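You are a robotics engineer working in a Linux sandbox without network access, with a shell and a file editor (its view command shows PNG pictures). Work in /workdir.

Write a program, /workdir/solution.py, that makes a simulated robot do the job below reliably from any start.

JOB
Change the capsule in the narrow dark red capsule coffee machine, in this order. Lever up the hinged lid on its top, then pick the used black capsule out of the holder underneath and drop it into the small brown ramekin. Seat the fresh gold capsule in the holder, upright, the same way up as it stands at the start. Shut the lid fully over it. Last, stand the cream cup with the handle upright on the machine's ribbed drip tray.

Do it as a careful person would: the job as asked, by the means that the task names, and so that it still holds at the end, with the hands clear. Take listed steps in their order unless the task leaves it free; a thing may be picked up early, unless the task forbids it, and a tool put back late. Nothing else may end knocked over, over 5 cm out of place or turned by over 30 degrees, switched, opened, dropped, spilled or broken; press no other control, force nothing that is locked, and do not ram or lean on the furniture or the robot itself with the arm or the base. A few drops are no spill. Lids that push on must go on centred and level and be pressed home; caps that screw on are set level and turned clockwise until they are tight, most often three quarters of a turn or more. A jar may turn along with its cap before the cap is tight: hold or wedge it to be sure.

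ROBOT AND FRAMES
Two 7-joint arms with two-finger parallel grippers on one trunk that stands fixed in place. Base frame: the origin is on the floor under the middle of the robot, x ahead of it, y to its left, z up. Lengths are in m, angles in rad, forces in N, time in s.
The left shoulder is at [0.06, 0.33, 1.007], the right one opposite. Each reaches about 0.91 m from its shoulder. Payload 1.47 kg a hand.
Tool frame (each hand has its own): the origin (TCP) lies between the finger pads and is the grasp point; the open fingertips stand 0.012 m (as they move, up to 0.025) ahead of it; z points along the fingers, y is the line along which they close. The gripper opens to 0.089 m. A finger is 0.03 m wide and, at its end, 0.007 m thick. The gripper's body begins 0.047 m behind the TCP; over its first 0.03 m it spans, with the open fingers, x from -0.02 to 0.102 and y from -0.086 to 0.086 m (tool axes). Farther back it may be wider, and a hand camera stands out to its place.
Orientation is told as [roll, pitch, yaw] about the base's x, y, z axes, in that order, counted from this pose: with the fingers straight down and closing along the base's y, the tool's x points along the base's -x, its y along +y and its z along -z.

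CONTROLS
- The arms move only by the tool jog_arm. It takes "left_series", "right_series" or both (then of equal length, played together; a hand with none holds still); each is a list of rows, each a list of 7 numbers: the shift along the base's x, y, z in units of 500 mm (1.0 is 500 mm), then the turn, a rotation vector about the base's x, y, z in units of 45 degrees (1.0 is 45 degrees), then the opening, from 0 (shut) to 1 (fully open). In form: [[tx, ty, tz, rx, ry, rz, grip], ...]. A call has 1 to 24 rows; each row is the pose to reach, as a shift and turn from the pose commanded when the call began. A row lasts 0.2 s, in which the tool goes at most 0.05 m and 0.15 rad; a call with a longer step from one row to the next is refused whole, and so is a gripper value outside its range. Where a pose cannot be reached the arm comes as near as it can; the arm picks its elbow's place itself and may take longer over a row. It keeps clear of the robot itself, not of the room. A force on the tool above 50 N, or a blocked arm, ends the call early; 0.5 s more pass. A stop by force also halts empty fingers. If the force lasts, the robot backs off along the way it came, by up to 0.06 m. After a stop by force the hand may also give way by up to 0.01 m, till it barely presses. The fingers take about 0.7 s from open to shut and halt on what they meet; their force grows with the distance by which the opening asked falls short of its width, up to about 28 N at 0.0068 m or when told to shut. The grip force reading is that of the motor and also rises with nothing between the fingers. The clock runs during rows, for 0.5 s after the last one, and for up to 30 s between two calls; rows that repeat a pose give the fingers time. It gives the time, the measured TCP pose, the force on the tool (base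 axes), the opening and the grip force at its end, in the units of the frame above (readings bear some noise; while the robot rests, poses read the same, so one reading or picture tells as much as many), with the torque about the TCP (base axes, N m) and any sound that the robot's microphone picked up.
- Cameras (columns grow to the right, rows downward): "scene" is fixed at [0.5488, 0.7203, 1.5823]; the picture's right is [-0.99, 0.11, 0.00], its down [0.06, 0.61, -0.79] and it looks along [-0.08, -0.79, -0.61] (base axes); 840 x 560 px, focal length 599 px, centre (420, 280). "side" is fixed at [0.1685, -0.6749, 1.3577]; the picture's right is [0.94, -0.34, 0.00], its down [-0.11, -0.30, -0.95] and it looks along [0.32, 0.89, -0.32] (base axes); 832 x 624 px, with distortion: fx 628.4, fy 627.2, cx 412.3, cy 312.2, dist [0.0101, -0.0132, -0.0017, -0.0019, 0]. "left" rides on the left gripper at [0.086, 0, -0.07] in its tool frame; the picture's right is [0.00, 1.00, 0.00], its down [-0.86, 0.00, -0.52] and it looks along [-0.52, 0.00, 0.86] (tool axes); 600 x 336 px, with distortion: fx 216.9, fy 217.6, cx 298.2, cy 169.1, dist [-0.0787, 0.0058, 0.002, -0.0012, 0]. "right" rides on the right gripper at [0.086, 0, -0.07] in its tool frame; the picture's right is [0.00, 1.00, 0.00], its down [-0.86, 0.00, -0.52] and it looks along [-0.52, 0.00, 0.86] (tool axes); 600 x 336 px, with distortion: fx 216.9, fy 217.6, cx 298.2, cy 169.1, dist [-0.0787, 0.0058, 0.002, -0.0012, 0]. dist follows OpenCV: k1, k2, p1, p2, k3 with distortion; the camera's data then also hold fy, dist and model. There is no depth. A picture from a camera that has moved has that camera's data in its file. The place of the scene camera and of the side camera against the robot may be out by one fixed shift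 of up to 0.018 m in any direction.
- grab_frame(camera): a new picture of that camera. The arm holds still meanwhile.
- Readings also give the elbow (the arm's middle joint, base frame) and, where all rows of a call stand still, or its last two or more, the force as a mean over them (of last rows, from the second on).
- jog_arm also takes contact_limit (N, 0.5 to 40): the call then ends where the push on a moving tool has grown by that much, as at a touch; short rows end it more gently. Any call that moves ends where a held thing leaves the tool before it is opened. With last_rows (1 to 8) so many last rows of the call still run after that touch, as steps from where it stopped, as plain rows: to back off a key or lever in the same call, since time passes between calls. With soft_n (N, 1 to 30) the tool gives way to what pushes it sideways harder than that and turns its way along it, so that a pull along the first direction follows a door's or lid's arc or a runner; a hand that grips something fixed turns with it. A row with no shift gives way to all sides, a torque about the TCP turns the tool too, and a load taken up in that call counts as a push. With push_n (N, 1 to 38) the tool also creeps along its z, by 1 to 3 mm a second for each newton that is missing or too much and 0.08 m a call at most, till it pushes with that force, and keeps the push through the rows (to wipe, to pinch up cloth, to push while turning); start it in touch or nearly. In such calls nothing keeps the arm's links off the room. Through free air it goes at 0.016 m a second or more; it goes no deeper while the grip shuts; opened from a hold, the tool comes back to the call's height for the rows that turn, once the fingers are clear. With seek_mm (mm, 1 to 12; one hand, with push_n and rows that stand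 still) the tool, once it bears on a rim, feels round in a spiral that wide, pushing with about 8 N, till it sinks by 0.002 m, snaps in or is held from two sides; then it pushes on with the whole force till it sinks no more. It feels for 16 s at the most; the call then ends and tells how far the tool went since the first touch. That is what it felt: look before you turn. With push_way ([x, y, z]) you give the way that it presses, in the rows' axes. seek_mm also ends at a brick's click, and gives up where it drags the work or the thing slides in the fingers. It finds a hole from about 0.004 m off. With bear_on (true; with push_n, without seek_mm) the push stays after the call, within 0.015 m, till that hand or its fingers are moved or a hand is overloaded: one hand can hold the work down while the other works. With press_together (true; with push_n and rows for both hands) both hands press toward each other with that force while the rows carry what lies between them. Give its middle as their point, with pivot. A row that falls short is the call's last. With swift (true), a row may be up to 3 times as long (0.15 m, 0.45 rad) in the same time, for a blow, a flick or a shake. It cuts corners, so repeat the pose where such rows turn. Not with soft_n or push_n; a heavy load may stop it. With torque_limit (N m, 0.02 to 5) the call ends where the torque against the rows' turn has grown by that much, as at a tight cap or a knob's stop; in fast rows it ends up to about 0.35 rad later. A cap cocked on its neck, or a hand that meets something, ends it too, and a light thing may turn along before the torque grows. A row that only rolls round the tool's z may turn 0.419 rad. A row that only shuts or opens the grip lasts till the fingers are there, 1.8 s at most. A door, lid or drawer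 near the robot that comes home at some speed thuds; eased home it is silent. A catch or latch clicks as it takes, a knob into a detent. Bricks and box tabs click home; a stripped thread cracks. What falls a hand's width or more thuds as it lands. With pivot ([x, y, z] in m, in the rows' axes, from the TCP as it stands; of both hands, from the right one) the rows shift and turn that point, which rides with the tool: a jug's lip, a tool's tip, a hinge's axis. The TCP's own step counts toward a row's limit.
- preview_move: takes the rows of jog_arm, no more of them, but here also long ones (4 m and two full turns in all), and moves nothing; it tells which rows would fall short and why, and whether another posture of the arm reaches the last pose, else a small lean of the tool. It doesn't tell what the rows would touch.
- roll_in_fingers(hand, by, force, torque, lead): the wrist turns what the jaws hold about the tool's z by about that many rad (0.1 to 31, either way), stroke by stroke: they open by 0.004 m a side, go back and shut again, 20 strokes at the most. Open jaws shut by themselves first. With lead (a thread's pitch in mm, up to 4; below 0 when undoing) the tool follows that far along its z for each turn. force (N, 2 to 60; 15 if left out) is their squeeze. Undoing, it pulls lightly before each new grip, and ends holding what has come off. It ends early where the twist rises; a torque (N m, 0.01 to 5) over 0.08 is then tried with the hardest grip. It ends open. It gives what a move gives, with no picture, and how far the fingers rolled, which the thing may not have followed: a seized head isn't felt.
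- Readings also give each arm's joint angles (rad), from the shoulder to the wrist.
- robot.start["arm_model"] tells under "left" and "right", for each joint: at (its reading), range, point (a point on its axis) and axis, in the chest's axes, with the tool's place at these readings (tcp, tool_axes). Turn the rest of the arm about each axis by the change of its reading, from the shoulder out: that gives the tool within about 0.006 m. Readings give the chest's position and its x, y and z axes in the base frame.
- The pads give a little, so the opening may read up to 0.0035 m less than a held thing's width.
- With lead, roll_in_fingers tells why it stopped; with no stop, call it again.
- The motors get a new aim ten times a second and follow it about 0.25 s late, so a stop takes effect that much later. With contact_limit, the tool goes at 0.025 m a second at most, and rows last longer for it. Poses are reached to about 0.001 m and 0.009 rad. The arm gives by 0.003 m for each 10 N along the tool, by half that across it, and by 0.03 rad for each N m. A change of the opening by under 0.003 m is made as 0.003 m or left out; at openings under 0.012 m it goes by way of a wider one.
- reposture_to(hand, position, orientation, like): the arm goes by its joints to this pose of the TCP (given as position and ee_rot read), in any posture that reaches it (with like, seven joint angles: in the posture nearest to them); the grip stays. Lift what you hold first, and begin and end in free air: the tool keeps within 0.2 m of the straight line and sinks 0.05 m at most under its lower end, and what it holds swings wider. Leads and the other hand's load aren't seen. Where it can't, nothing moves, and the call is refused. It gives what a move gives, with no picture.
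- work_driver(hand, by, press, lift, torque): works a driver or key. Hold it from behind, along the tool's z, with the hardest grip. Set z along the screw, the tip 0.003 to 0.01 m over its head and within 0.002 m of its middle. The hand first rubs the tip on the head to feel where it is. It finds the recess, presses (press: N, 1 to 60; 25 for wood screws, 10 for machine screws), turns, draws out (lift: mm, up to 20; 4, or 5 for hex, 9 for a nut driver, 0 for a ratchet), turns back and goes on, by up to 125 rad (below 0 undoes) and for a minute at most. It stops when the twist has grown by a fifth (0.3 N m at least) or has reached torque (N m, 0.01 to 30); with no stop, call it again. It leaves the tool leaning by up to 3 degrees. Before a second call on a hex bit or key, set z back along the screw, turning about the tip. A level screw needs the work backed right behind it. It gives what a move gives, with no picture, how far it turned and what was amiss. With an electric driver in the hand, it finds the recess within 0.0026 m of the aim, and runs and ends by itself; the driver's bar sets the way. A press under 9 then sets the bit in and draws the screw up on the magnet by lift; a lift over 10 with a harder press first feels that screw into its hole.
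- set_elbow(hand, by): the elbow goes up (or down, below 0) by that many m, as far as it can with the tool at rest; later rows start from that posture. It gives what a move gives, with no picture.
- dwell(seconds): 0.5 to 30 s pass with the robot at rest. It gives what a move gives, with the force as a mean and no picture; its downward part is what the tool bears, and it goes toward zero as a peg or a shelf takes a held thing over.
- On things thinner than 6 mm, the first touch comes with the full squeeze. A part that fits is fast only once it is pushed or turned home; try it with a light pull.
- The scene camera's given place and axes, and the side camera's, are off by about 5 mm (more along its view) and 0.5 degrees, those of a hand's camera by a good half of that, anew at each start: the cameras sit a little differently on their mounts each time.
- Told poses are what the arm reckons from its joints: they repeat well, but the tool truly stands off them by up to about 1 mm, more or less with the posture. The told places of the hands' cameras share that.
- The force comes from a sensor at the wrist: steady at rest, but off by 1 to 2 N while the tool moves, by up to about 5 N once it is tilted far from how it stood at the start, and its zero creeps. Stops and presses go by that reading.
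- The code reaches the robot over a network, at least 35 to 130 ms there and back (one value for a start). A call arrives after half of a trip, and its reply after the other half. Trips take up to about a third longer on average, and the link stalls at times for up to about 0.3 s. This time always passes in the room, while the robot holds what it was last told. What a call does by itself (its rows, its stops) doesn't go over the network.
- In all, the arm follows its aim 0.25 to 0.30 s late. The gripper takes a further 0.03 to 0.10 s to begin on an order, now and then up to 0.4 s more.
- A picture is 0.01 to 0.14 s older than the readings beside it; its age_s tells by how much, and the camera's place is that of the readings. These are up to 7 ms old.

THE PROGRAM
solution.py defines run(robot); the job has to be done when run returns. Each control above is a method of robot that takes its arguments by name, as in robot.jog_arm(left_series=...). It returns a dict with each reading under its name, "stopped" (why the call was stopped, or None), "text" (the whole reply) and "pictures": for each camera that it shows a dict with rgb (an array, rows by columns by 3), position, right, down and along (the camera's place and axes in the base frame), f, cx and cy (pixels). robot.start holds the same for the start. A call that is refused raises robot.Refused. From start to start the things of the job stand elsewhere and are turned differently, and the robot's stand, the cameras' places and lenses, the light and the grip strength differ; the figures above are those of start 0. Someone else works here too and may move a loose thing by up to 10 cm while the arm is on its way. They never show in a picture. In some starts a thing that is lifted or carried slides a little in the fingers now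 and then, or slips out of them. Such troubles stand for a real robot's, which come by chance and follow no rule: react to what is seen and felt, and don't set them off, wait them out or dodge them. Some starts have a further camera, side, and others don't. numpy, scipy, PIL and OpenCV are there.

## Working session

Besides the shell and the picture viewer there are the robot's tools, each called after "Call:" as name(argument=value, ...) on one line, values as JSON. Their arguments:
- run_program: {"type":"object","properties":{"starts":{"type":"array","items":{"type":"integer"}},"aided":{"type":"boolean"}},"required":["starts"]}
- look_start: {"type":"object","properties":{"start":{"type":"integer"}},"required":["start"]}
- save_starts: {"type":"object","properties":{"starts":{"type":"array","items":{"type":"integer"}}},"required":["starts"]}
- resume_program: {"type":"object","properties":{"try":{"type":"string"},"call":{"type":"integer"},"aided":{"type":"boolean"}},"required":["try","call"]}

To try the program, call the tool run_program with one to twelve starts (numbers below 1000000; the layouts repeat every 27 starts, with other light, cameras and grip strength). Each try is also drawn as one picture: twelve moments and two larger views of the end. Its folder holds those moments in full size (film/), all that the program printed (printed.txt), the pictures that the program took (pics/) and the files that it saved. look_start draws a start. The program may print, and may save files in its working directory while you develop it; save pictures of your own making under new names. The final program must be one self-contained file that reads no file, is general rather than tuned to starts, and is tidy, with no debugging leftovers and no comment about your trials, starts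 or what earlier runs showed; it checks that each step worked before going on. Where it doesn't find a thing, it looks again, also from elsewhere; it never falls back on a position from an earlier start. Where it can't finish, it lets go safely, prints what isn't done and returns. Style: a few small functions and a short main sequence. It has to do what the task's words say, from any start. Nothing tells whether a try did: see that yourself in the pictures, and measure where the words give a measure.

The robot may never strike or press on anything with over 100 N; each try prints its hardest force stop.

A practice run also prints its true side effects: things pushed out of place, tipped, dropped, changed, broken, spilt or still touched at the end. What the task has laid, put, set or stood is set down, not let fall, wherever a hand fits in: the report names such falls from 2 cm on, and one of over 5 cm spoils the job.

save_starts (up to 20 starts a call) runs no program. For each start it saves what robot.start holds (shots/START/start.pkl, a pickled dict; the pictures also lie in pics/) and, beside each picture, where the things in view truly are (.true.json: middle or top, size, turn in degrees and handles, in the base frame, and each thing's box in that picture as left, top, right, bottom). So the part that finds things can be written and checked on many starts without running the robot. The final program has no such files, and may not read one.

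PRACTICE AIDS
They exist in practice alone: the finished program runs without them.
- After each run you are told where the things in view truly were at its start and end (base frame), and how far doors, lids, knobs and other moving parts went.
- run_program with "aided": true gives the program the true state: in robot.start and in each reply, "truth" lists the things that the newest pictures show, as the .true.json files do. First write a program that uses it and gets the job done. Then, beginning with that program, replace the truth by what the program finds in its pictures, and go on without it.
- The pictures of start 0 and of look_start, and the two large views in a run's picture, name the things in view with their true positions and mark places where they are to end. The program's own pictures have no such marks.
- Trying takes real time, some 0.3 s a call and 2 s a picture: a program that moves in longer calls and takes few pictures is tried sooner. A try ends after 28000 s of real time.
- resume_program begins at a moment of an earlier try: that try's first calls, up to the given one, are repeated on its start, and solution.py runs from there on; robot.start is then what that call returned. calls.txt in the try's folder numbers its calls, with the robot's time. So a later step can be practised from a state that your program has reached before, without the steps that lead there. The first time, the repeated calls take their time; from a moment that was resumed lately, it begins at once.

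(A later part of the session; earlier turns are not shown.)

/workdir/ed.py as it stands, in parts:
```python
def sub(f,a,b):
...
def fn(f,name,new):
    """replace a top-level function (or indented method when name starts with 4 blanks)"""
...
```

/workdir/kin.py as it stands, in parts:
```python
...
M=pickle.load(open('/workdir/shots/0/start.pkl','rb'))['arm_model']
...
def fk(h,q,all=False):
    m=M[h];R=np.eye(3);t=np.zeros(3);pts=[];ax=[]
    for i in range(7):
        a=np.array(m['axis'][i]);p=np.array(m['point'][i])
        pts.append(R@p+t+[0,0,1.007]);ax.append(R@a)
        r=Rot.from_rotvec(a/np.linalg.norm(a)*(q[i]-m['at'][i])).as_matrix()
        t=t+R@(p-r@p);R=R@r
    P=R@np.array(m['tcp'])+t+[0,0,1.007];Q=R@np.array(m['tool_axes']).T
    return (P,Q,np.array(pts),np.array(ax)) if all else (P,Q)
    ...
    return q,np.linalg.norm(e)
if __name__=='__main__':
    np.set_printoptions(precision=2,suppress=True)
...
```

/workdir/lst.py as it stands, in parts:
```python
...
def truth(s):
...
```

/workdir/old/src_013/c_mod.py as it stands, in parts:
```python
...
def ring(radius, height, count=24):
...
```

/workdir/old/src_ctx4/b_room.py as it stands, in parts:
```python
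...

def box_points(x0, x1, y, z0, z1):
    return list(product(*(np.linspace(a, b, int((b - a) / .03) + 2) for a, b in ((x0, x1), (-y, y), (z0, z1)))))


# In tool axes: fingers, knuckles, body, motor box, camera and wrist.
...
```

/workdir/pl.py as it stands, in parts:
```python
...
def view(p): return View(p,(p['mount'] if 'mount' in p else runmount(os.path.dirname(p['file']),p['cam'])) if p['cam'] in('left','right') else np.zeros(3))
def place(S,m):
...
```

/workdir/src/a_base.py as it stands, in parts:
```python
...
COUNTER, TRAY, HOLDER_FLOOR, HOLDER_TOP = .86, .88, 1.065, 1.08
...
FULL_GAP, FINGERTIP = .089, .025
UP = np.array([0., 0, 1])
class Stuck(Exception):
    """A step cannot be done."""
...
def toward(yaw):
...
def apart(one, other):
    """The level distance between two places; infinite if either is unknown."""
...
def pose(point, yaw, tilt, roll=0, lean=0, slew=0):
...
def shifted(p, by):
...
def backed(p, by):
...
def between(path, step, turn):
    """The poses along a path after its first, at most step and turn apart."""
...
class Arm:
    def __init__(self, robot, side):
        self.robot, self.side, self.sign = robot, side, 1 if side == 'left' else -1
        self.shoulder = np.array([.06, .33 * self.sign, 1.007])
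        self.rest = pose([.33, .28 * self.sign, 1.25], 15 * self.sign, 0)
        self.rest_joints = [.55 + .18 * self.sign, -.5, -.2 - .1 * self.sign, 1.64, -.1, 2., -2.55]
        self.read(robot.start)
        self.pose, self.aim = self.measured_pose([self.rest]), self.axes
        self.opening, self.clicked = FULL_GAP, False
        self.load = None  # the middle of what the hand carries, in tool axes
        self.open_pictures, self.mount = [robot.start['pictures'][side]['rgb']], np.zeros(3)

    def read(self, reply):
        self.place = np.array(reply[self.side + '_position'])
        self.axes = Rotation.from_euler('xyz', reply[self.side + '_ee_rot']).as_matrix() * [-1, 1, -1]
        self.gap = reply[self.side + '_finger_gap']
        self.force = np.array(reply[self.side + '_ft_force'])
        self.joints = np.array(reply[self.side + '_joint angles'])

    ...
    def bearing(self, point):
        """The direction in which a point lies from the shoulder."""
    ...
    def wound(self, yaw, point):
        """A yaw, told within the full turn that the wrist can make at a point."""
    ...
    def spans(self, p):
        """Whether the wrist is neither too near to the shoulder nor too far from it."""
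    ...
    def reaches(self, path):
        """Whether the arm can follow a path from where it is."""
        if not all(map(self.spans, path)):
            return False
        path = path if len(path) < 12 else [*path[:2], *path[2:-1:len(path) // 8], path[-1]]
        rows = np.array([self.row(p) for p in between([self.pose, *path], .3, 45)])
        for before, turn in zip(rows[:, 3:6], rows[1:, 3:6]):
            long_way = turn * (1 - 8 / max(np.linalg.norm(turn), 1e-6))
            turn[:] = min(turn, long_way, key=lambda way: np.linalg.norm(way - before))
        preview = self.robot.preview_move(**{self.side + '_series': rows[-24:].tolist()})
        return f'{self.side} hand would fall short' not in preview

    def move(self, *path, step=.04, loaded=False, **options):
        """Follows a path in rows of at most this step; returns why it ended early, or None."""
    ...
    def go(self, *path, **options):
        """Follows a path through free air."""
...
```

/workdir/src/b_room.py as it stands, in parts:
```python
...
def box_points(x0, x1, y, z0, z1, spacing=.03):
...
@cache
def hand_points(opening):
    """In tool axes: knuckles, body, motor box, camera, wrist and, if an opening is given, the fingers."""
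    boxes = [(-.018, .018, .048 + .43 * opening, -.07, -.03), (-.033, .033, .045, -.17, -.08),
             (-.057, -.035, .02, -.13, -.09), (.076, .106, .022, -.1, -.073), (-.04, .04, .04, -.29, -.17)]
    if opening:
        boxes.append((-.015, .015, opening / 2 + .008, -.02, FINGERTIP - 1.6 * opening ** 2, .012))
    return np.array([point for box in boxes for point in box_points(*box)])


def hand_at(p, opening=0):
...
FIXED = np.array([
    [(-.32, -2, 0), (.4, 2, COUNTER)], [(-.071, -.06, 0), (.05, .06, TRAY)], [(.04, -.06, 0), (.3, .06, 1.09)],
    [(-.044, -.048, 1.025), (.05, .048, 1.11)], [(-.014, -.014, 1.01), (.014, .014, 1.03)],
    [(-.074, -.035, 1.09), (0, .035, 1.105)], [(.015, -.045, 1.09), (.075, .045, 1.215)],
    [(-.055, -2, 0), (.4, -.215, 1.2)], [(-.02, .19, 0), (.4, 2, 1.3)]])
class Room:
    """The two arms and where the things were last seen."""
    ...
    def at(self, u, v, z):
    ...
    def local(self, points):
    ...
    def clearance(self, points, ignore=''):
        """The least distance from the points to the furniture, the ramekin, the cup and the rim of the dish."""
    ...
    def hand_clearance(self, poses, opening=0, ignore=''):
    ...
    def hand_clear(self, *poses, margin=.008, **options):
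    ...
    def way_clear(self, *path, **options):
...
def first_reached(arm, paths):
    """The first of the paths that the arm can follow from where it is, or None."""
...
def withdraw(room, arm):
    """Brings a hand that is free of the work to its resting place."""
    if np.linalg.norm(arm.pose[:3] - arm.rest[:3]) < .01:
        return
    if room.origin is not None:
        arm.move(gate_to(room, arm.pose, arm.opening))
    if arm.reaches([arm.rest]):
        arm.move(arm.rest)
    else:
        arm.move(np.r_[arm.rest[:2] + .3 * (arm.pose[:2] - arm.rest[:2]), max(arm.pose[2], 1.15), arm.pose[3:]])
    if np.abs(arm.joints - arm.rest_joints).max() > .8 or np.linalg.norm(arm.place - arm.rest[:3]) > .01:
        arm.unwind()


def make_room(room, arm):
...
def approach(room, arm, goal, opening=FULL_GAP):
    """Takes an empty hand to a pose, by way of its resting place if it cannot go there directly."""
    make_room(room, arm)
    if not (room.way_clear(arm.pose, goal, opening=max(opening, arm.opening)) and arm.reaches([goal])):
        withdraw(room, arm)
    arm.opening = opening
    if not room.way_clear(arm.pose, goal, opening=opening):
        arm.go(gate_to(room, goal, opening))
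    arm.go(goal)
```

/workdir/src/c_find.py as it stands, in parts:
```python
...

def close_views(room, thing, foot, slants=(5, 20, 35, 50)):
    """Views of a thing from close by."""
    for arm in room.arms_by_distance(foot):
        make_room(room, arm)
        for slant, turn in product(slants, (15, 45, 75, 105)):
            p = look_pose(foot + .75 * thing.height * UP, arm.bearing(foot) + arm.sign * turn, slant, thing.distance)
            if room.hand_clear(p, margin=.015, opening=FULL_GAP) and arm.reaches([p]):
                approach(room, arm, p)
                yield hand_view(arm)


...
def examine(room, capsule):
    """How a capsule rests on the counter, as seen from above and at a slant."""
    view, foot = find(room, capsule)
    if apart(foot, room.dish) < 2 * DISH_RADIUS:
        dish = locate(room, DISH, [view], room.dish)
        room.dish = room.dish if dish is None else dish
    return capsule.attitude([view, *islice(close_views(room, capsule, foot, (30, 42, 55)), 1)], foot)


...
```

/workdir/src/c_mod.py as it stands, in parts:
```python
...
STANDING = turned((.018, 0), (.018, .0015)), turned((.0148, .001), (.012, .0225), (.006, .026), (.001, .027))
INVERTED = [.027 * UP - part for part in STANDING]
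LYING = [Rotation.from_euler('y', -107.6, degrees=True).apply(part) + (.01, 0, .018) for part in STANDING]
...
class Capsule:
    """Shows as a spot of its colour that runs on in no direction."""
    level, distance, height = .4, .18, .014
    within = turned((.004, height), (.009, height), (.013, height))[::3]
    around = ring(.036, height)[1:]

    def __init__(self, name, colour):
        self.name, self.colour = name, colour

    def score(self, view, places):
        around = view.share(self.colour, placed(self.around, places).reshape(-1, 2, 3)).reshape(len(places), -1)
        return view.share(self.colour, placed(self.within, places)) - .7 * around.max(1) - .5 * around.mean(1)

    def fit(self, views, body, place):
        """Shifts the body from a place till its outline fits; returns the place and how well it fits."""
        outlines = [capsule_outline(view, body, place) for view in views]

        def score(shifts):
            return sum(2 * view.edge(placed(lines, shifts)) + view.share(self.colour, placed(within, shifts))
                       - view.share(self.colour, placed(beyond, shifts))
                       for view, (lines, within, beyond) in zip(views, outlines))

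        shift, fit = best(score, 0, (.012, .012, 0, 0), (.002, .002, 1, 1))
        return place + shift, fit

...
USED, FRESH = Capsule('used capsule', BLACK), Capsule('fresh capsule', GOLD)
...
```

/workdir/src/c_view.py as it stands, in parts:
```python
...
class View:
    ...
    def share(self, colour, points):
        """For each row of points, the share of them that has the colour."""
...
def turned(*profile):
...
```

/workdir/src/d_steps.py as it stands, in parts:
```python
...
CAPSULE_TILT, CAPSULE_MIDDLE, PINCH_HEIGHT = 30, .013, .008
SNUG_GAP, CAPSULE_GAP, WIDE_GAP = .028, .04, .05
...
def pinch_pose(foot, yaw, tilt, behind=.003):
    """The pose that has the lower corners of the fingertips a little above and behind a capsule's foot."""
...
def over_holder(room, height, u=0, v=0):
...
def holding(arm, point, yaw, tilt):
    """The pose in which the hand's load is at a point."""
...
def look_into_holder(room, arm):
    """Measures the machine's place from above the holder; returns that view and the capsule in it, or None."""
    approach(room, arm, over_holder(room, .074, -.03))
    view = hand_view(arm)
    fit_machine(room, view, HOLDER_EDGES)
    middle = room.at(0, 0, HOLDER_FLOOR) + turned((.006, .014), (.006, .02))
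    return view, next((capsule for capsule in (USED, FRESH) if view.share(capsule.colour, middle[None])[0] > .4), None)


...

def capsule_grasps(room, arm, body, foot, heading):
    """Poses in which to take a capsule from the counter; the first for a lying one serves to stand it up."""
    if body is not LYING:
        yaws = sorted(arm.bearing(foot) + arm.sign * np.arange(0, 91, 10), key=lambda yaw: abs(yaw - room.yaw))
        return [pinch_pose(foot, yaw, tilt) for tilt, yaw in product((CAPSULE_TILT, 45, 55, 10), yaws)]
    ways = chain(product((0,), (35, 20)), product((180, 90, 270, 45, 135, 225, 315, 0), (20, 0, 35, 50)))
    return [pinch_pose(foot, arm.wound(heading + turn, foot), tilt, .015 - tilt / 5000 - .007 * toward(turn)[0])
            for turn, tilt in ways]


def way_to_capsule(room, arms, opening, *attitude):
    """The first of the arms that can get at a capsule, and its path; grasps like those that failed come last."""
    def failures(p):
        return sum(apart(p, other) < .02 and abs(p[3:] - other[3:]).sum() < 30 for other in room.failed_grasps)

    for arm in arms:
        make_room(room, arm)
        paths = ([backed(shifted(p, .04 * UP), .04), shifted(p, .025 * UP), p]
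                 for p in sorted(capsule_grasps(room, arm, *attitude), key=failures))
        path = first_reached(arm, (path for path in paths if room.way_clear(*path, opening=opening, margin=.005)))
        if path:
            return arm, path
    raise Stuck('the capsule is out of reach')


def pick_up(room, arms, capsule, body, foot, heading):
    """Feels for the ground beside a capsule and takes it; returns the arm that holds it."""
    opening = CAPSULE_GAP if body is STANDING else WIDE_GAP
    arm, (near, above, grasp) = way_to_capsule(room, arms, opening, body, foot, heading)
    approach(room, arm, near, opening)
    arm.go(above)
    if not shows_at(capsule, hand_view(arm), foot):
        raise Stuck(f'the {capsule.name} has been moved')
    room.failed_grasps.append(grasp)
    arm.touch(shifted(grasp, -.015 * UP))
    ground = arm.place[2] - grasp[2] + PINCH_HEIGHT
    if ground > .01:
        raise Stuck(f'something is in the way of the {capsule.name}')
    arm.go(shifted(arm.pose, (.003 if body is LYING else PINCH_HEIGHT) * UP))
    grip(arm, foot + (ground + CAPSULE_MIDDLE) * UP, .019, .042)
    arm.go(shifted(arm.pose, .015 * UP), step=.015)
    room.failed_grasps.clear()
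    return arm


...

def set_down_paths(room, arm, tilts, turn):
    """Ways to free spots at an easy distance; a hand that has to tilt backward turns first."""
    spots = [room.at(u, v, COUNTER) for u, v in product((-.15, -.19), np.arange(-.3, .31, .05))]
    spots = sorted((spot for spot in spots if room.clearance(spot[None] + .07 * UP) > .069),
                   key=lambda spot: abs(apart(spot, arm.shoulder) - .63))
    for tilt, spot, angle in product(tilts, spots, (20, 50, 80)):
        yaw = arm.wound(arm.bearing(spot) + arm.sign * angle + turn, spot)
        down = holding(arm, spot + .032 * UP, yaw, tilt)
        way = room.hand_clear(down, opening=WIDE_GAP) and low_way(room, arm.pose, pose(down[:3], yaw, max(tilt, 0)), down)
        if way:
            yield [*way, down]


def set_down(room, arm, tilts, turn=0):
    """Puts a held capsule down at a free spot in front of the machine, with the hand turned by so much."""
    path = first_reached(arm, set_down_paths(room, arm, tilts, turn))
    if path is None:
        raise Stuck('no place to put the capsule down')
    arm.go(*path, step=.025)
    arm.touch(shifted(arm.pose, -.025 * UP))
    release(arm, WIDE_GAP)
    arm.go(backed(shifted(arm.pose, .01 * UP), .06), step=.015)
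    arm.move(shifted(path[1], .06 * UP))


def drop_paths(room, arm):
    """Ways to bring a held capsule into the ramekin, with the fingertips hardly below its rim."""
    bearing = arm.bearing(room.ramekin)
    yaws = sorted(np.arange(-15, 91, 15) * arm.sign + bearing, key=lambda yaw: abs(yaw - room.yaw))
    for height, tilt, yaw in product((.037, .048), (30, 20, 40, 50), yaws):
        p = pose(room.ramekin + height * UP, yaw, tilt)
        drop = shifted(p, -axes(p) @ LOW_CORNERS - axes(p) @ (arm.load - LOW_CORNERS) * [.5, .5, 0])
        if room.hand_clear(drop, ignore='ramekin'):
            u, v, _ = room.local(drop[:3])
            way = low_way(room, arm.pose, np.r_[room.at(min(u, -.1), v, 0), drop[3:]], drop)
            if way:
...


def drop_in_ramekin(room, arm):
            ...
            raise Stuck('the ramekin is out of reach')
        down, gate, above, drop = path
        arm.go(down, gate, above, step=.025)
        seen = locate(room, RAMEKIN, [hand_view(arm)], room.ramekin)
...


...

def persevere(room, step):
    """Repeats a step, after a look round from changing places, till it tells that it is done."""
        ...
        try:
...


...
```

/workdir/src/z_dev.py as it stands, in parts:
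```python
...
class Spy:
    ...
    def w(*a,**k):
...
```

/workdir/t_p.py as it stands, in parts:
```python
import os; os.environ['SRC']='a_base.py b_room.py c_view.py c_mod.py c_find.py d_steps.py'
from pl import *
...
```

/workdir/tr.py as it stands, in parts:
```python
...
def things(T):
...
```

```bash
cd /workdir && cat > mock.py <<'EOF'
"""kinematic mock: python3 mock.py used|gold first last [v]  -> planner coverage for capsules dropped at random"""
import os,sys,collections; os.environ['SRC']='a_base.py b_room.py c_view.py c_mod.py c_find.py d_steps.py'
os.environ['OMP_NUM_THREADS']=os.environ['OPENBLAS_NUM_THREADS']='1'
from pl import *
import kin
def rod(a,t):
    K=np.array([[0,-a[2],a[1]],[a[2],0,-a[0]],[-a[1],a[0],0]]); return K,K@K
MOD={h:dict(a=np.array(m['axis'])/np.linalg.norm(m['axis'],axis=1)[:,None],p=np.array(m['point']),at=np.array(m['at']),lo=np.array(m['range'])[:,0],hi=np.array(m['range'])[:,1],tcp=np.array(m['tcp']),Q=np.array(m['tool_axes']).T) for h,m in kin.M.items() if h in('left','right')}
for m in MOD.values(): m['K']=np.array([rod(a,0)[0] for a in m['a']]); m['K2']=m['K']@m['K']
I3=np.eye(3); CH=np.array([0,0,1.007])
def fk(h,q):
    m=MOD[h]; d=q-m['at']; r=I3+np.sin(d)[:,None,None]*m['K']+(1-np.cos(d))[:,None,None]*m['K2']; R=I3; t=CH; P=np.empty((7,3)); A=np.empty((7,3))
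    for i in range(7):
        P[i]=R@m['p'][i]+t; A[i]=R@m['a'][i]; R=R@r[i]; t=P[i]-R@m['p'][i]
    return R@m['tcp']+t,R@m['Q'],P,A
def rv(R): return cv2.Rodrigues(R)[0].ravel()
def ik(h,p,R,q,n=25):
    m=MOD[h]; q=q.copy(); free=np.ones(7)
    for k in range(n):
        P,Q,pts,ax=fk(h,q); e=np.r_[p-P,.3*rv(R@Q.T)]
        if k and np.linalg.norm(e)<3e-4: break
        J=np.vstack([np.cross(ax,P-pts).T,.3*ax.T])*free; Ji=J.T@np.linalg.inv(J@J.T+1e-4*np.eye(6)); d=Ji@e
        if k==0:
            x=(2*q-m['lo']-m['hi'])/(m['hi']-m['lo']); g=-.15*x**5; g[2]-=.05*q[2]; d+=g-Ji@J@g
        q=q+d/max(1,np.abs(d).max()/.2); free=((q>m['lo'])&(q<m['hi']))*.95+.05; q=np.clip(q,m['lo'],m['hi'])
    return q,np.linalg.norm(e)
class Fake:
    class Refused(Exception): pass
    def __init__(s):
        s.q={h:MOD[h]['at'].copy() for h in MOD}; s.cmd={h:fk(h,s.q[h])[:2] for h in MOD}; s.gap={h:FULL_GAP for h in MOD}; s.held=None; s.t=0; s.previews=0; s.hits=[]
        s.start=dict(s.reply(),pictures={h:{'rgb':0} for h in MOD})
    def reply(s):
        r={'stopped':None,'text':''}
        for h in MOD:
            P,Q=fk(h,s.q[h])[:2]; r|={h+'_position':P,h+'_ee_rot':Rotation.from_matrix(Q*[-1,1,-1]).as_euler('xyz'),h+'_finger_gap':s.gap[h],h+'_ft_force':np.zeros(3),h+'_joint angles':s.q[h]}
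        return r
    def targets(s,h,rows):
        P,Q=s.cmd[h]; return [(P+.5*np.array(r[:3]),cv2.Rodrigues(np.array(r[3:6])*np.pi/4)[0]@Q) for r in rows]
    def preview_move(s,**kw):
        (k,rows),=kw.items(); h=k[:-7]; q=s.q[h]; last=np.zeros(7); s.previews+=1
        for r in np.array(rows):
            n=int(max(np.linalg.norm(r[:3]-last[:3])*.5/.08,np.linalg.norm(r[3:6]-last[3:6])*45/15))+1
            for p,R in s.targets(h,[last+(r-last)*(i+1)/n for i in range(n)]): q,e=ik(h,p,R,q)
            last=r
            if e>.002: return {h+' hand would fall short':1}
        return {}
    def jog_arm(s,contact_limit=None,**kw):
        (k,rows),=kw.items(); h=k[:-7]; stopped=None; s.t+=.7+.2*len(rows)
        if s.held is None or s.held[0]!=h or rows[0][6]>0: s.gap[h]=rows[0][6]*FULL_GAP
        if s.held and s.held[0]==h and rows[0][6]>0: W.release()
        for p,R in s.targets(h,rows):
            s.q[h],e=ik(h,p,R,s.q[h]); s.cmd[h]=p,R; P,Q=fk(h,s.q[h])[:2]; hit=W.contact(h,P,Q,s.gap[h])
            if hit and contact_limit: stopped='touch '+hit; s.cmd[h]=P,Q; break
            if hit and hit not in('ground','load'): s.hits.append(hit+'@'+'<'.join(w for w in stack() if w not in('move','go','jog_arm','stack'))[:40])
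        if e>.005: s.cmd[h]=P,Q
        if rows[0][6]==0 and s.held is None: W.grip(h,P,Q)
        if V: print('   ',h[0],'<'.join(w for w in stack() if w not in('move','go','jog_arm','stack'))[:36],W.room.local(P).round(3),W.room.arms[h=='right'].pose[3:5].round(),s.q[h].round(1),stopped or '',round(e,3))
        return dict(s.reply(),stopped=stopped)
    def reposture_to(s,hand,position,like,orientation):
        R=Rotation.from_euler('xyz',orientation).as_matrix()*[-1,1,-1]; s.q[hand]=ik(hand,np.array(position),R,np.array(like),100)[0]; s.cmd[hand]=np.array(position),R; return s.reply()
    def grab_frame(s,camera): return {'pictures':{camera:0}}
def stack():
    f=sys._getframe(1); w=[]
    while f and f.f_code.co_name!='persevere': w.append(f.f_code.co_name); f=f.f_back
    return w
BODY=np.array([p for b in[(-.018,.018,.07,-.07,-.03),(-.033,.033,.045,-.17,-.08),(-.057,-.035,.02,-.13,-.09),(.076,.106,.022,-.1,-.073),(-.04,.04,.04,-.29,-.17)] for p in box_points(*b,.015)])
FING=np.array(list(product(np.linspace(-.015,.015,7),(0,.007),(-.02,-.005,.01,.023))))
class World:
    def __init__(w,layout,rng,kind):
        o=things(truth(layout)); w.rng=rng; w.kind=kind; w.robot=Fake(); r=w.room=Room(w.robot); m=o['machine']; r.origin=np.r_[m[:2],0]; r.yaw=m[2]
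        r.ramekin,r.cup,r.handle=o['ramekin'],o['cup'],o['handle']; w.dish=r.at(-.135,.15,COUNTER); r.dish=w.dish+np.r_[rng.normal(0,.0015,2),0]; r.lid=80; w.done=False; w.picks=0
        while True:
            u,v=np.clip(rng.normal((-.16,.03),(.06,.11)),(-.29,-.3),(0,.25)); p=r.at(u,v,COUNTER); d=apart(p,w.dish)
            tray=-.06<u<.02 and abs(v)<.045
            if (tray or r.clearance(p[None]+.019*UP,'dish')>.014) and not .047<d<.083: break
        p[2]=w.ground(p); w.set([STANDING,LYING,INVERTED][rng.choice(3,p=(.2,.65,.15))],p,rng.uniform(0,360))
        w.desc=f"{w.name()} u{u:.3f} v{v:.3f} h{(w.heading-r.yaw)%360:.0f} dish{d:.3f} ram{apart(p,r.ramekin):.3f}"
    def name(w): return 'S' if w.body is STANDING else 'L' if w.body is LYING else 'I'
    def ground(w,p):
        u,v,_=w.room.local(p); return TRAY if -.071<u<.05 and abs(v)<.06 else COUNTER+.004*(apart(p,w.dish)<.06 or apart(p,w.room.ramekin)<.035)
    def set(w,body,foot,heading):
        w.body,w.foot,w.heading=body,foot,heading; w.mid=foot+.013*UP; w.axis=-UP if body is STANDING else UP if body is INVERTED else toward(heading)*.953+UP*.3
    def grip(w,h,P,Q):
        c=(w.mid-P)@Q
        if abs(c[0])<.017 and abs(c[1])<.012 and c[2]<.026: w.robot.held=h,c*[1,0,1],w.axis@Q; w.robot.gap[h]=.028; w.picks+=1
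    def release(w):
        h,c,a=w.robot.held; w.robot.held=None; P,Q=fk(h,w.robot.q[h])[:2]; p=P+Q@c; a=Q@a; g=w.ground(p)
        if p[2]-g>.045 and p[2]<1.05: w.robot.hits.append('fell')
        w.done=apart(p,w.room.ramekin)<.02 if w.kind=='used' else apart(p,w.room.origin)<.006 and p[2]>1.05 and a[2]<-.98
        p[2]=g; w.set(STANDING if a[2]<-.75 else INVERTED if a[2]>.93 else LYING,p,np.degrees(np.arctan2(a[1],a[0]))+w.rng.normal(0,10))
        if V: print('  released',w.name(),w.room.local(p).round(3),round(w.heading),a.round(2))
    def contact(w,h,P,Q,gap):
        f=np.r_[FING+(0,gap/2,0),FING*(1,-1,1)-(0,gap/2,0)]@Q.T+P; r=w.room
        for name,pts in(('finger',f),('body',BODY@Q.T+P)):
            l=r.local(pts)[:,None]; inside=((l>FIXED[:,0])&(l<FIXED[:,1])).all(2).any(0)
            if name=='finger':
                inside[[3,5]]=False
                if pts[:,2].min()<w.ground(pts[pts[:,2].argmin()]): return 'ground'
            if inside.any(): return name+'-fixed%d'%inside.argmax()
            for n,foot,r0,r1,H in(('ram',r.ramekin,.034,.041,.042),('cup',r.cup,0,.0475,.077),('dish',w.dish,.054,.07,.021)):
                d=np.linalg.norm((pts-foot)[:,:2],axis=1); z=pts[:,2]-foot[2]
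                if ((z<H)&(d<r1)&(d>(r0+(r1-r0-.003)*z/H if n=='dish' else r0))).any(): return name+'-'+n
        if w.robot.held and w.robot.held[0]==h:
            p=P+Q@w.robot.held[1]
            if p[2]-.015<(HOLDER_FLOOR-.002 if apart(p,r.origin)<.02 and p[2]>1.05 else w.ground(p)): return 'load'
V=len(sys.argv)>4
def hand_view(arm): return None
def fit_machine(*a): pass
def shows_at(*a): return True
Capsule.shows=lambda *a:True
def locate(room,thing,*a,**k): return room.ramekin
def look_round(room,aside):
    W.rounds+=1
    for arm in room.arms: withdraw(room,arm)
def examine(room,capsule):
    if not list(islice(close_views(room,capsule,W.foot),1)): raise Stuck('no view')
    list(islice(close_views(room,capsule,W.foot,(30,42,55)),1))
    foot=W.foot+np.r_[W.rng.normal(0,.001,2),0]; foot[2]=(TRAY if foot[2]>.87 else COUNTER)+.002
    if V: print('  examine',W.name(),room.local(foot).round(3),round(W.heading))
    return W.body,foot,round(W.heading,-1)%360 if W.body is LYING else 0
def look_into_holder(room,arm):
    approach(room,arm,over_holder(room,.074,-.03)); return None,FRESH if W.done and W.kind=='gold' else None
def stands_in_holder(*a): return True
def lies_in_ramekin(room): return W.done
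if __name__=='__main__':
    import io,contextlib; tot=collections.Counter(); kind=sys.argv[1]
    for k in range(int(sys.argv[2]),int(sys.argv[3])):
        rng=np.random.default_rng(k); W=World(k%27,rng,kind); W.rounds=0; out=io.StringIO()
        with contextlib.nullcontext() if V else contextlib.redirect_stdout(out): ok=persevere(W.room,remove_used_capsule if kind=='used' else seat_fresh_capsule)
        msgs=collections.Counter(l.split(': ')[1][:44] for l in out.getvalue().splitlines()); hits=collections.Counter(W.robot.hits)
        tot['n']+=1; tot['ok']+=ok; tot['hit']+=bool(hits); tot['picks']+=W.picks; tot['t']+=round(W.robot.t); tot['prev']+=W.robot.previews
        if not ok or hits: print(k,'OK' if ok else 'FAIL',W.desc,W.rounds,dict(msgs),dict(hits),flush=True)
    print(dict(tot))
EOF
time (python3 mock.py used 0 30 > /tmp/u.txt 2>&1 & python3 mock.py gold 0 30 > /tmp/g.txt 2>&1; wait); cut -c1-220 /tmp/u.txt /tmp/g.txt
```

```text
Traceback (most recent call last):
  File "/workdir/mock.py", line 129, in <module>
    with contextlib.nullcontext() if V else contextlib.redirect_stdout(out): ok=persevere(W.room,remove_used_capsule if kind=='used' else seat_fresh_capsule)
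                                                                                ~~~~~~~~~^^^^^^^^^^^^^^^^^^^^^^^^^^^^^^^^^^^^^^^^^^^^^^^^^^^^^^^^^^^^^^^^^^^^
  File "src", line 1156, in persevere
  File "src", line 654, in look_round
  File "src", line 597, in survey
  File "src", line 408, in hand_view
TypeError: 'int' object is not subscriptable
Traceback (most recent call last):
  File "/workdir/mock.py", line 129, in <module>
    with contextlib.nullcontext() if V else contextlib.redirect_stdout(out): ok=persevere(W.room,remove_used_capsule if kind=='used' else seat_fresh_capsule)
                                                                                ~~~~~~~~~^^^^^^^^^^^^^^^^^^^^^^^^^^^^^^^^^^^^^^^^^^^^^^^^^^^^^^^^^^^^^^^^^^^^
  File "src", line 1156, in persevere
  File "src", line 654, in look_round
  File "src", line 597, in survey
  File "src", line 408, in hand_view
TypeError: 'int' object is not subscriptable
real	0m0.507s
user	0m0.797s
sys	0m0.098s
```

```bash
cd /workdir && python3 - <<'EOF'
s=open('mock.py').read()
s=s.replace("from pl import *\n","exec(compile(''.join(open('/workdir/src/'+f).read() for f in os.environ['SRC'].split()),'src','exec'),globals())\nfrom tr import things; from lst import truth\nnp.set_printoptions(suppress=True,linewidth=200)\n")
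open('mock.py','w').write(s)
EOF
time (python3 mock.py used 0 30 > /tmp/u.txt 2>&1 & python3 mock.py gold 0 30 > /tmp/g.txt 2>&1; wait); cut -c1-220 /tmp/u.txt /tmp/g.txt
```

```text
1 OK L u-0.140 v-0.113 h152 dish0.263 ram0.110 1 {} {'fell': 1}
2 OK L u-0.185 v-0.239 h262 dish0.392 ram0.159 1 {} {'fell': 1}
4 FAIL L u-0.060 v0.103 h136 dish0.089 ram0.232 10 {'the capsule is out of reach': 10} {}
5 FAIL S u-0.175 v0.076 h138 dish0.084 ram0.127 10 {'the capsule is out of reach': 10} {}
6 OK L u-0.290 v0.015 h119 dish0.206 ram0.092 1 {} {'fell': 1}
7 OK L u-0.176 v-0.068 h314 dish0.222 ram0.230 1 {} {'fell': 1}
9 OK L u-0.259 v0.102 h330 dish0.133 ram0.192 1 {} {'fell': 1}
10 OK L u-0.207 v0.059 h49 dish0.116 ram0.251 1 {} {'fell': 1}
12 FAIL L u-0.116 v0.110 h83 dish0.045 ram0.274 10 {'the ramekin is out of reach': 10} {'finger-dish@pick_up<remove_used_capsule': 1}
14 OK L u-0.254 v-0.292 h197 dish0.458 ram0.277 1 {} {'fell': 1}
15 OK L u-0.136 v-0.028 h124 dish0.178 ram0.110 1 {} {'fell': 1}
17 OK L u-0.192 v-0.109 h139 dish0.265 ram0.077 1 {} {'fell': 1}
19 OK L u-0.135 v-0.038 h259 dish0.188 ram0.145 1 {} {'fell': 1}
21 OK L u-0.267 v0.216 h353 dish0.148 ram0.294 1 {} {'fell': 1}
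22 OK L u-0.238 v-0.038 h356 dish0.215 ram0.206 1 {} {'fell': 1}
23 FAIL L u-0.163 v-0.225 h307 dish0.376 ram0.207 10 {'the capsule is out of reach': 10} {}
24 OK L u-0.230 v0.009 h205 dish0.170 ram0.158 1 {} {'fell': 1}
26 OK L u-0.164 v-0.002 h63 dish0.155 ram0.166 1 {} {'fell': 1}
{'n': 30, 'ok': 26, 'hit': 15, 'picks': 36, 't': 1966, 'prev': 578}
0 FAIL L u-0.122 v0.042 h329 dish0.109 ram0.165 10 {'the fresh capsule does not go into the holde': 9} {'finger-fixed6@lower_into_holder<seat_fresh_capsule': 99, 'finger-fixed6@let_go': 9}
1 FAIL L u-0.140 v-0.113 h152 dish0.263 ram0.110 10 {'the fresh capsule does not go into the holde': 8} {'body-fixed5@approach<pick_up<fetch_fresh_capsule<sea': 1, 'body-fixed5@set_down<fetch_fresh_capsule<seat_fresh_': 
2 FAIL L u-0.185 v-0.239 h262 dish0.392 ram0.159 10 {'the fresh capsule does not go into the holde': 9} {'finger-fixed6@lower_into_holder<seat_fresh_capsule': 99, 'finger-fixed6@let_go': 9}
3 FAIL S u-0.135 v-0.032 h156 dish0.182 ram0.148 10 {'the fresh capsule does not go into the holde': 10} {'finger-fixed6@lower_into_holder<seat_fresh_capsule': 110, 'finger-fixed6@let_go': 10}
4 FAIL L u-0.060 v0.103 h136 dish0.089 ram0.232 10 {'the capsule is out of reach': 10} {}
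5 FAIL S u-0.175 v0.076 h138 dish0.084 ram0.127 10 {'the capsule is out of reach': 10} {}
6 FAIL L u-0.290 v0.015 h119 dish0.206 ram0.092 10 {'the fresh capsule does not go into the holde': 9} {'finger-fixed6@lower_into_holder<seat_fresh_capsule': 99, 'finger-fixed6@let_go': 9}
7 FAIL L u-0.176 v-0.068 h314 dish0.222 ram0.230 10 {'the fresh capsule does not go into the holde': 9} {'finger-fixed6@lower_into_holder<seat_fresh_capsule': 99, 'finger-fixed6@let_go': 9}
8 FAIL I u-0.242 v-0.009 h141 dish0.191 ram0.100 10 {'the fresh capsule does not go into the holde': 4} {'finger-fixed6@lower_into_holder<seat_fresh_capsule': 44, 'finger-fixed6@let_go': 4, 'finger-ram@fingers<let_go': 4
9 FAIL L u-0.259 v0.102 h330 dish0.133 ram0.192 10 {'the fresh capsule does not go into the holde': 9} {'finger-fixed6@lower_into_holder<seat_fresh_capsule': 99, 'finger-fixed6@let_go': 9}
10 FAIL L u-0.207 v0.059 h49 dish0.116 ram0.251 10 {'the fresh capsule does not go into the holde': 9} {'finger-fixed6@lower_into_holder<seat_fresh_capsule': 99, 'finger-fixed6@let_go': 9}
11 FAIL S u-0.087 v-0.026 h334 dish0.183 ram0.147 10 {'the fresh capsule does not go into the holde': 9} {'finger-fixed6@lower_into_holder<seat_fresh_capsule': 99, 'finger-fixed6@let_go': 9}
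12 FAIL L u-0.116 v0.110 h83 dish0.045 ram0.274 10 {'the fresh capsule does not go into the holde': 6} {'body-fixed5@approach<pick_up<fetch_fresh_capsule<sea': 3, 'body-fixed5@set_down<fetch_fresh_capsule<seat_fresh_': 3
13 FAIL S u-0.103 v0.038 h341 dish0.117 ram0.231 10 {'the fresh capsule does not go into the holde': 10} {'finger-fixed6@lower_into_holder<seat_fresh_capsule': 110, 'finger-fixed6@let_go': 10}
14 FAIL L u-0.254 v-0.292 h197 dish0.458 ram0.277 10 {'the fresh capsule does not go into the holde': 5} {'finger-fixed6@lower_into_holder<seat_fresh_capsule': 55, 'finger-fixed6@let_go': 5, 'finger-ram@let_go': 5}
15 FAIL L u-0.136 v-0.028 h124 dish0.178 ram0.110 10 {'the fresh capsule does not go into the holde': 9} {'finger-fixed6@lower_into_holder<seat_fresh_capsule': 99, 'finger-fixed6@let_go': 9}
16 FAIL L u-0.098 v0.143 h53 dish0.038 ram0.308 10 {'the capsule is out of reach': 8, 'no place to put the capsule down': 1} {}
17 FAIL L u-0.192 v-0.109 h139 dish0.265 ram0.077 10 {'the fresh capsule does not go into the holde': 9} {'finger-fixed6@lower_into_holder<seat_fresh_capsule': 99, 'finger-fixed6@let_go': 9}
18 FAIL L u-0.039 v0.132 h208 dish0.098 ram0.279 10 {'no place to put the capsule down': 1, 'the capsule is out of reach': 9} {}
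19 FAIL L u-0.135 v-0.038 h259 dish0.188 ram0.145 10 {'no place to put the capsule down': 2, 'the fresh capsule does not go into the holde': 7} {'finger-fixed6@lower_into_holder<seat_fresh_capsule': 77, 'finger-fixed6@le
20 FAIL S u-0.135 v-0.024 h355 dish0.174 ram0.145 10 {'the fresh capsule does not go into the holde': 10} {'finger-fixed6@lower_into_holder<seat_fresh_capsule': 110, 'finger-fixed6@let_go': 10}
21 FAIL L u-0.267 v0.216 h353 dish0.148 ram0.294 10 {'the fresh capsule does not go into the holde': 9} {'finger-fixed6@lower_into_holder<seat_fresh_capsule': 99, 'finger-fixed6@let_go': 9}
22 FAIL L u-0.238 v-0.038 h356 dish0.215 ram0.206 10 {'the fresh capsule does not go into the holde': 9} {'finger-fixed6@lower_into_holder<seat_fresh_capsule': 99, 'finger-fixed6@let_go': 9}
23 FAIL L u-0.163 v-0.225 h307 dish0.376 ram0.207 10 {'the capsule is out of reach': 10} {}
24 FAIL L u-0.230 v0.009 h205 dish0.170 ram0.158 10 {'the fresh capsule does not go into the holde': 9} {'finger-fixed6@lower_into_holder<seat_fresh_capsule': 99, 'finger-fixed6@let_go': 9}
25 FAIL S u-0.192 v-0.220 h70 dish0.375 ram0.194 10 {'the capsule is out of reach': 8, 'the fresh capsule does not go into the holde': 1} {'finger-fixed6@lower_into_holder<seat_fresh_capsule': 11, 'finger-fixed6@let_go':
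26 FAIL L u-0.164 v-0.002 h63 dish0.155 ram0.166 10 {'the fresh capsule does not go into the holde': 9} {'finger-fixed6@lower_into_holder<seat_fresh_capsule': 99, 'finger-fixed6@let_go': 9}
27 FAIL I u-0.102 v-0.089 h284 dish0.241 ram0.108 10 {'the fresh capsule does not go into the holde': 8} {'finger-fixed6@lower_into_holder<seat_fresh_capsule': 88, 'finger-fixed6@let_go': 8}
28 FAIL S u-0.174 v-0.028 h119 dish0.182 ram0.086 10 {'the fresh capsule does not go into the holde': 10} {'finger-fixed6@lower_into_holder<seat_fresh_capsule': 110, 'finger-fixed6@let_go': 10}
29 FAIL S u-0.170 v0.012 h7 dish0.143 ram0.129 10 {'the fresh capsule does not go into the holde': 10} {'finger-fixed6@lower_into_holder<seat_fresh_capsule': 110, 'finger-fixed6@let_go': 10}
{'n': 30, 'ok': 0, 'hit': 25, 'picks': 245, 't': 19396, 'prev': 2453}
real	1m8.884s
user	1m26.413s
sys	0m0.096s
```

```bash
cd /workdir && python3 - <<'EOF'
s=open('mock.py').read()
s=s.replace("inside[[3,5]]=False\n","inside[[3,6]]=False\n").replace(".all(2).any(0)\n",".all(2).any(0); inside[5]=False\n").replace("p[2]-g>.045","p[2]-g>(.06 if apart(p,w.room.ramekin)<.03 else .035)")
open('mock.py','w').write(s)
EOF
time (python3 mock.py used 0 100 > /tmp/u.txt 2>&1 & python3 mock.py gold 0 60 > /tmp/g.txt 2>&1; wait); cut -c1-250 /tmp/u.txt /tmp/g.txt | sed 's/the capsule is out of reach/OOR/; s/no place to put the capsule down/NOPLACE/; s/the ramekin is out of reach/RAM/'
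```

```text
4 FAIL L u-0.060 v0.103 h136 dish0.089 ram0.232 10 {'OOR': 10} {}
5 FAIL S u-0.175 v0.076 h138 dish0.084 ram0.127 10 {'OOR': 10} {}
12 FAIL L u-0.116 v0.110 h83 dish0.045 ram0.274 10 {'RAM': 10} {'finger-dish@pick_up<remove_used_capsule': 1}
23 FAIL L u-0.163 v-0.225 h307 dish0.376 ram0.207 10 {'OOR': 10} {}
34 FAIL L u-0.006 v0.083 h284 dish0.146 ram0.389 10 {'no view': 10} {}
38 OK L u-0.144 v0.126 h179 dish0.026 ram0.224 3 {'RAM': 2} {'finger-dish@pick_up<remove_used_capsule': 1}
45 FAIL L u-0.152 v0.123 h281 dish0.032 ram0.246 10 {'RAM': 9, 'something is in the way of the used capsule': 1} {'body-fixed8@approach<pick_up<remove_used_capsule': 2, 'body-fixed8@withdraw<let_go': 2}
46 FAIL L u-0.161 v-0.019 h269 dish0.171 ram0.154 10 {'RAM': 10} {}
56 FAIL L u-0.053 v0.127 h85 dish0.086 ram0.293 10 {'OOR': 10} {}
59 FAIL S u-0.045 v0.028 h58 dish0.152 ram0.177 10 {'no view': 10} {}
69 FAIL L u-0.000 v-0.079 h294 dish0.266 ram0.255 10 {'no view': 10} {}
85 FAIL L u-0.166 v0.072 h239 dish0.084 ram0.148 10 {'OOR': 9, 'RAM': 1} {'body-fixed8@approach<pick_up<remove_used_capsule': 1, 'body-fixed8@let_go': 2}
86 FAIL L u-0.120 v0.110 h286 dish0.043 ram0.178 10 {'OOR': 9, 'RAM': 1} {}
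89 FAIL L u-0.095 v0.063 h324 dish0.096 ram0.136 10 {'RAM': 1, 'OOR': 9} {}
95 FAIL L u-0.033 v0.043 h172 dish0.147 ram0.171 10 {'no view': 10} {}
{'n': 100, 'ok': 86, 'hit': 4, 'picks': 140, 't': 7206, 'prev': 1890}
4 FAIL L u-0.060 v0.103 h136 dish0.089 ram0.232 10 {'OOR': 10} {}
5 FAIL S u-0.175 v0.076 h138 dish0.084 ram0.127 10 {'OOR': 10} {}
16 FAIL L u-0.098 v0.143 h53 dish0.038 ram0.308 10 {'OOR': 8, 'NOPLACE': 1} {}
18 FAIL L u-0.039 v0.132 h208 dish0.098 ram0.279 10 {'NOPLACE': 1, 'OOR': 9} {}
23 FAIL L u-0.163 v-0.225 h307 dish0.376 ram0.207 10 {'OOR': 10} {}
34 FAIL L u-0.006 v0.083 h284 dish0.146 ram0.389 10 {'no view': 10} {}
43 FAIL L u-0.195 v-0.070 h126 dish0.228 ram0.096 10 {'NOPLACE': 10} {}
56 FAIL L u-0.053 v0.127 h85 dish0.086 ram0.293 10 {'OOR': 10} {}
59 FAIL S u-0.045 v0.028 h58 dish0.152 ram0.177 10 {'no view': 10} {}
{'n': 60, 'ok': 51, 'hit': 0, 'picks': 128, 't': 6524, 'prev': 1838}
real	1m44.551s
user	2m32.874s
sys	0m0.110s
```

```bash
cd /workdir && python3 - <<'EOF'
from ed import *
fn('b_room.py','hand_points','''
def hand_points(opening):
    """In tool axes: knuckles, body, motor box, camera, wrist and, if an opening is given, the fingers."""
    boxes = [(-.018, .018, .048 + .43 * opening, -.07, -.03), (-.033, .033, .045, -.17, -.08),
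             (-.057, -.035, .02, -.13, -.09), (.076, .106, .022, -.1, -.073), (-.04, .04, .04, -.29, -.17)]
    fingers = product(np.linspace(-.015, .015, 6), np.outer((1, -1), (opening / 2, opening / 2 + .007)).flat,
                      (-.015, 0, FINGERTIP - 1.6 * opening ** 2))
    return np.array([*chain(*(box_points(*box) for box in boxes)), *(fingers if opening else ())])
''')
fn('b_room.py','box_points','''
def box_points(x0, x1, y, z0, z1):
    return product(*(np.linspace(a, b, int((b - a) / .03) + 2) for a, b in ((x0, x1), (-y, y), (z0, z1))))
''')
fn('b_room.py','gate_to','''
def gate_to(room, arm, p, opening):
    """A pose well above or in front of this one, on the clearest way between it and the resting place."""
    u, v, z = room.local(p[:3])
    places = [room.at(min(u, front), v, max(z, height))
              for front, height in ((-.15, 1.06), (-.15, 1.), (u, 1.06), (-.2, 1.06), (-.15, z), (-.25, 1.06))]
    gates = [np.r_[place, p[3], p[4] * share, p[5:]] for share, place in product((1, 0), places)]
    return max(gates, key=lambda gate: min(room.hand_clearance(between([p, gate, arm.rest], .025, 15), opening), .01))
''')
sub('b_room.py','gate_to(room, arm.pose, arm.opening)','gate_to(room, arm, arm.pose, arm.opening)')
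sub('b_room.py','gate_to(room, goal, opening)','gate_to(room, arm, goal, opening)')
sub('c_find.py','slants=(5, 20, 35, 50)','slants=(5, 20, 35, 50, 65)')
sub('c_find.py','(30, 42, 55)','(30, 42, 55, 68)')
fn('d_steps.py','capsule_grasps','''
def capsule_grasps(room, arm, body, foot, heading):
    """Poses in which to take a capsule from the counter; the first two for a lying one serve to stand it up."""
    if body is LYING:
        turns = sorted(range(0, 360, 15), key=lambda turn: (turn % 180 > 0, turn % 90 > 0))
        ways = chain(product((0,), (35, 20)), product(turns, (20, 0, 35, 50)))
        return [pinch_pose(foot, arm.wound(heading + turn, foot), tilt, .015 - tilt / 5000 - .007 * toward(turn)[0])
                for turn, tilt in ways]
    yaws = sorted(arm.bearing(foot) + arm.sign * np.arange(0, 91, 10), key=lambda yaw: abs(yaw - room.yaw))
    others = [arm.wound(yaw, foot) for yaw in range(0, 360, 15)]
    return [pinch_pose(foot, yaw, tilt, .003 if tilt > 25 else .01)
            for tilt, yaw in chain(product((CAPSULE_TILT, 45, 55), yaws), product((10, 30, 50), others))]
''')
fn('d_steps.py','way_to_capsule','''
def way_to_capsule(room, arms, opening, *attitude):
    """The first of the arms that can get at a capsule, and its path; grasps like those that failed come last."""
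    def failures(p):
        return sum(apart(p, other) < .02 and abs(p[3:] - other[3:]).sum() < 30 for other in room.failed_grasps)

    for margin, arm in product((.005, .002), arms):
        make_room(room, arm)
        paths = ([backed(shifted(p, .04 * UP), .04), shifted(p, .025 * UP), p]
                 for p in sorted(capsule_grasps(room, arm, *attitude), key=failures))
        path = first_reached(arm, (path for path in paths if room.way_clear(*path, opening=opening, margin=margin)))
        if path:
            return arm, path
    raise Stuck('the capsule is out of reach')
''')
fn('d_steps.py','low_way','''
def low_way(room, start, *poses):
    """The lowest clear way for a held capsule through the poses; if need be the hand turns upright off the machine."""
    u, v, _ = room.local(start[:3])
    turning = [pose(room.at(min(u, -.21), np.clip(v, -.1, .1), 0), yaw, 0) for yaw in (start[3], poses[0][3])]
    for detour, height in product(([], turning), np.arange(.93, 1.06, .008)):
        stops = [np.r_[p[:2], height, p[3:]] for p in (start, *detour, *poses)]
        way = between([stops[0], *stops], .03, 15)
        if room.hand_clear(*way, opening=SNUG_GAP, margin=.005) and room.clearance(np.array(way)[:, :3] - .02 * UP) > .03:
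            return stops
    return None
''')
fn('d_steps.py','set_down_paths','''
def set_down_paths(room, arm, tilts, turn):
    """Ways to free spots from which a capsule is easily taken again; a hand that has to tilt backward turns first."""
    spots = [room.at(u, v, COUNTER) for u, v in product((-.15, -.19), np.arange(-.3, .31, .05))]
    spots = sorted((spot for spot in spots if room.clearance(spot[None] + .07 * UP) > .069),
                   key=lambda spot: abs(apart(spot, arm.shoulder) - .63))
    for tilt, spot, angle in product(tilts, spots, (20, 50, 80)):
        again = pinch_pose(spot, arm.bearing(spot) + arm.sign * angle, CAPSULE_TILT)
        down = holding(arm, spot + .032 * UP, arm.wound(again[3] + turn, spot), tilt)
        if room.hand_clear(down, opening=WIDE_GAP) and room.hand_clear(again) and arm.spans(again):
            way = low_way(room, arm.pose, pose(down[:3], down[3], max(tilt, 0)), down)
            if way:
                yield [*way, down]
''')
sub('d_steps.py','arm.move(shifted(path[1], .06 * UP))','arm.move(shifted(path[-3], .06 * UP))')
sub('d_steps.py','''        down, gate, above, drop = path
        arm.go(down, gate, above, step=.025)''','''        gate, above, drop = path[-3:]
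        arm.go(*path[:-1], step=.025)''')
sub('d_steps.py','''    yaws = sorted(np.arange(-15, 91, 15) * arm.sign + bearing, key=lambda yaw: abs(yaw - room.yaw))
''','''    yaws = sorted(np.arange(-15, 91, 15) * arm.sign + bearing, key=lambda yaw: abs(yaw - room.yaw))
''')
# presence test
sub('c_mod.py','''    around = ring(.036, height)[1:]
''','''    around, core = ring(.036, height)[1:], turned((.006, .014), (.006, .02))
''')
sub('c_mod.py','''    def fit(self, views, body, place):''','''    def shows(self, view, foot):
        return view.share(self.colour, foot + self.core[None])[0] > .4

    def fit(self, views, body, place):''')
sub('d_steps.py','''    middle = room.at(0, 0, HOLDER_FLOOR) + turned((.006, .014), (.006, .02))
    return view, next((capsule for capsule in (USED, FRESH) if view.share(capsule.colour, middle[None])[0] > .4), None)''','''    return view, next((capsule for capsule in (USED, FRESH) if capsule.shows(view, room.at(0, 0, HOLDER_FLOOR))), None)''')
sub('d_steps.py','if not shows_at(capsule, hand_view(arm), foot):','if not capsule.shows(hand_view(arm), foot):')
s=open('mock.py').read().replace("-.29,-.17)] for p in box_points(*b,.015)])","-.29,-.17)] for p in product(*(np.linspace(a,c,int((c-a)/.015)+2) for a,c in(b[:2],(-b[2],b[2]),b[3:])))])").replace('(30,42,55)','(30,42,55,68)'); open('mock.py','w').write(s)
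EOF
cat > mk2.sh <<'EOF'
python3 mock.py used ${1:-0} ${2:-100} > /tmp/u.txt 2>&1 & python3 mock.py gold ${1:-0} ${3:-70} > /tmp/g.txt 2>&1; wait; cut -c1-250 /tmp/u.txt /tmp/g.txt | sed 's/the capsule is out of reach/OOR/; s/no place to put the capsule down/NOPLACE/; s/the ramekin is out of reach/RAM/; s/<remove_u[a-z_]*//g; s/<seat_[a-z_]*//g; s/<fetch[a-z_]*//g; s/something is in the way of the [a-z]* capsul/INWAY/'
EOF
time sh mk2.sh
```

```text
4 FAIL L u-0.060 v0.103 h136 dish0.089 ram0.232 10 {'the fingers have missed': 5, 'INWAYe': 5} {'body-fixed3@approach<pick_up': 4, 'body-fixed3@let_go': 1, 'body-fixed3@withdraw<let_go': 1, 'fi
5 OK S u-0.175 v0.076 h138 dish0.084 ram0.127 3 {'INWAYe': 1, 'the fingers have missed': 1} {'body-fixed8@approach<pick_up': 1}
23 FAIL L u-0.163 v-0.225 h307 dish0.376 ram0.207 10 {'OOR': 10} {}
34 FAIL L u-0.006 v0.083 h284 dish0.146 ram0.389 10 {'OOR': 10} {}
56 OK L u-0.053 v0.127 h85 dish0.086 ram0.293 1 {} {'finger-dish@fingers<grip<pick_up': 1}
69 FAIL L u-0.000 v-0.079 h294 dish0.266 ram0.255 10 {'OOR': 10} {}
85 OK L u-0.166 v0.072 h239 dish0.084 ram0.148 1 {} {'body-fixed8@approach<pick_up': 1}
{'n': 100, 'ok': 96, 'hit': 4, 'picks': 96, 't': 4883, 'prev': 1355}
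4 FAIL L u-0.060 v0.103 h136 dish0.089 ram0.232 10 {'the fingers have missed': 5, 'INWAYe': 5} {'body-fixed3@approach<pick_up<sea': 4, 'body-fixed3@let_go': 1, 'body-fixed3@withdraw<let_go': 1
5 OK S u-0.175 v0.076 h138 dish0.084 ram0.127 3 {'INWAYe': 1, 'the fingers have missed': 1} {'body-fixed8@approach<pick_up<sea': 1}
16 FAIL L u-0.098 v0.143 h53 dish0.038 ram0.308 10 {'NOPLACE': 9} {}
23 FAIL L u-0.163 v-0.225 h307 dish0.376 ram0.207 10 {'OOR': 10} {}
34 FAIL L u-0.006 v0.083 h284 dish0.146 ram0.389 10 {'OOR': 10} {}
43 FAIL L u-0.195 v-0.070 h126 dish0.228 ram0.096 10 {'NOPLACE': 10} {}
56 OK L u-0.053 v0.127 h85 dish0.086 ram0.293 3 {} {'finger-dish@fingers<grip<pick_up': 1}
69 FAIL L u-0.000 v-0.079 h294 dish0.266 ram0.255 10 {'OOR': 10} {}
{'n': 70, 'ok': 64, 'hit': 3, 'picks': 173, 't': 8361, 'prev': 2557}
real	1m29.800s
user	2m16.264s
sys	0m1.960s
```

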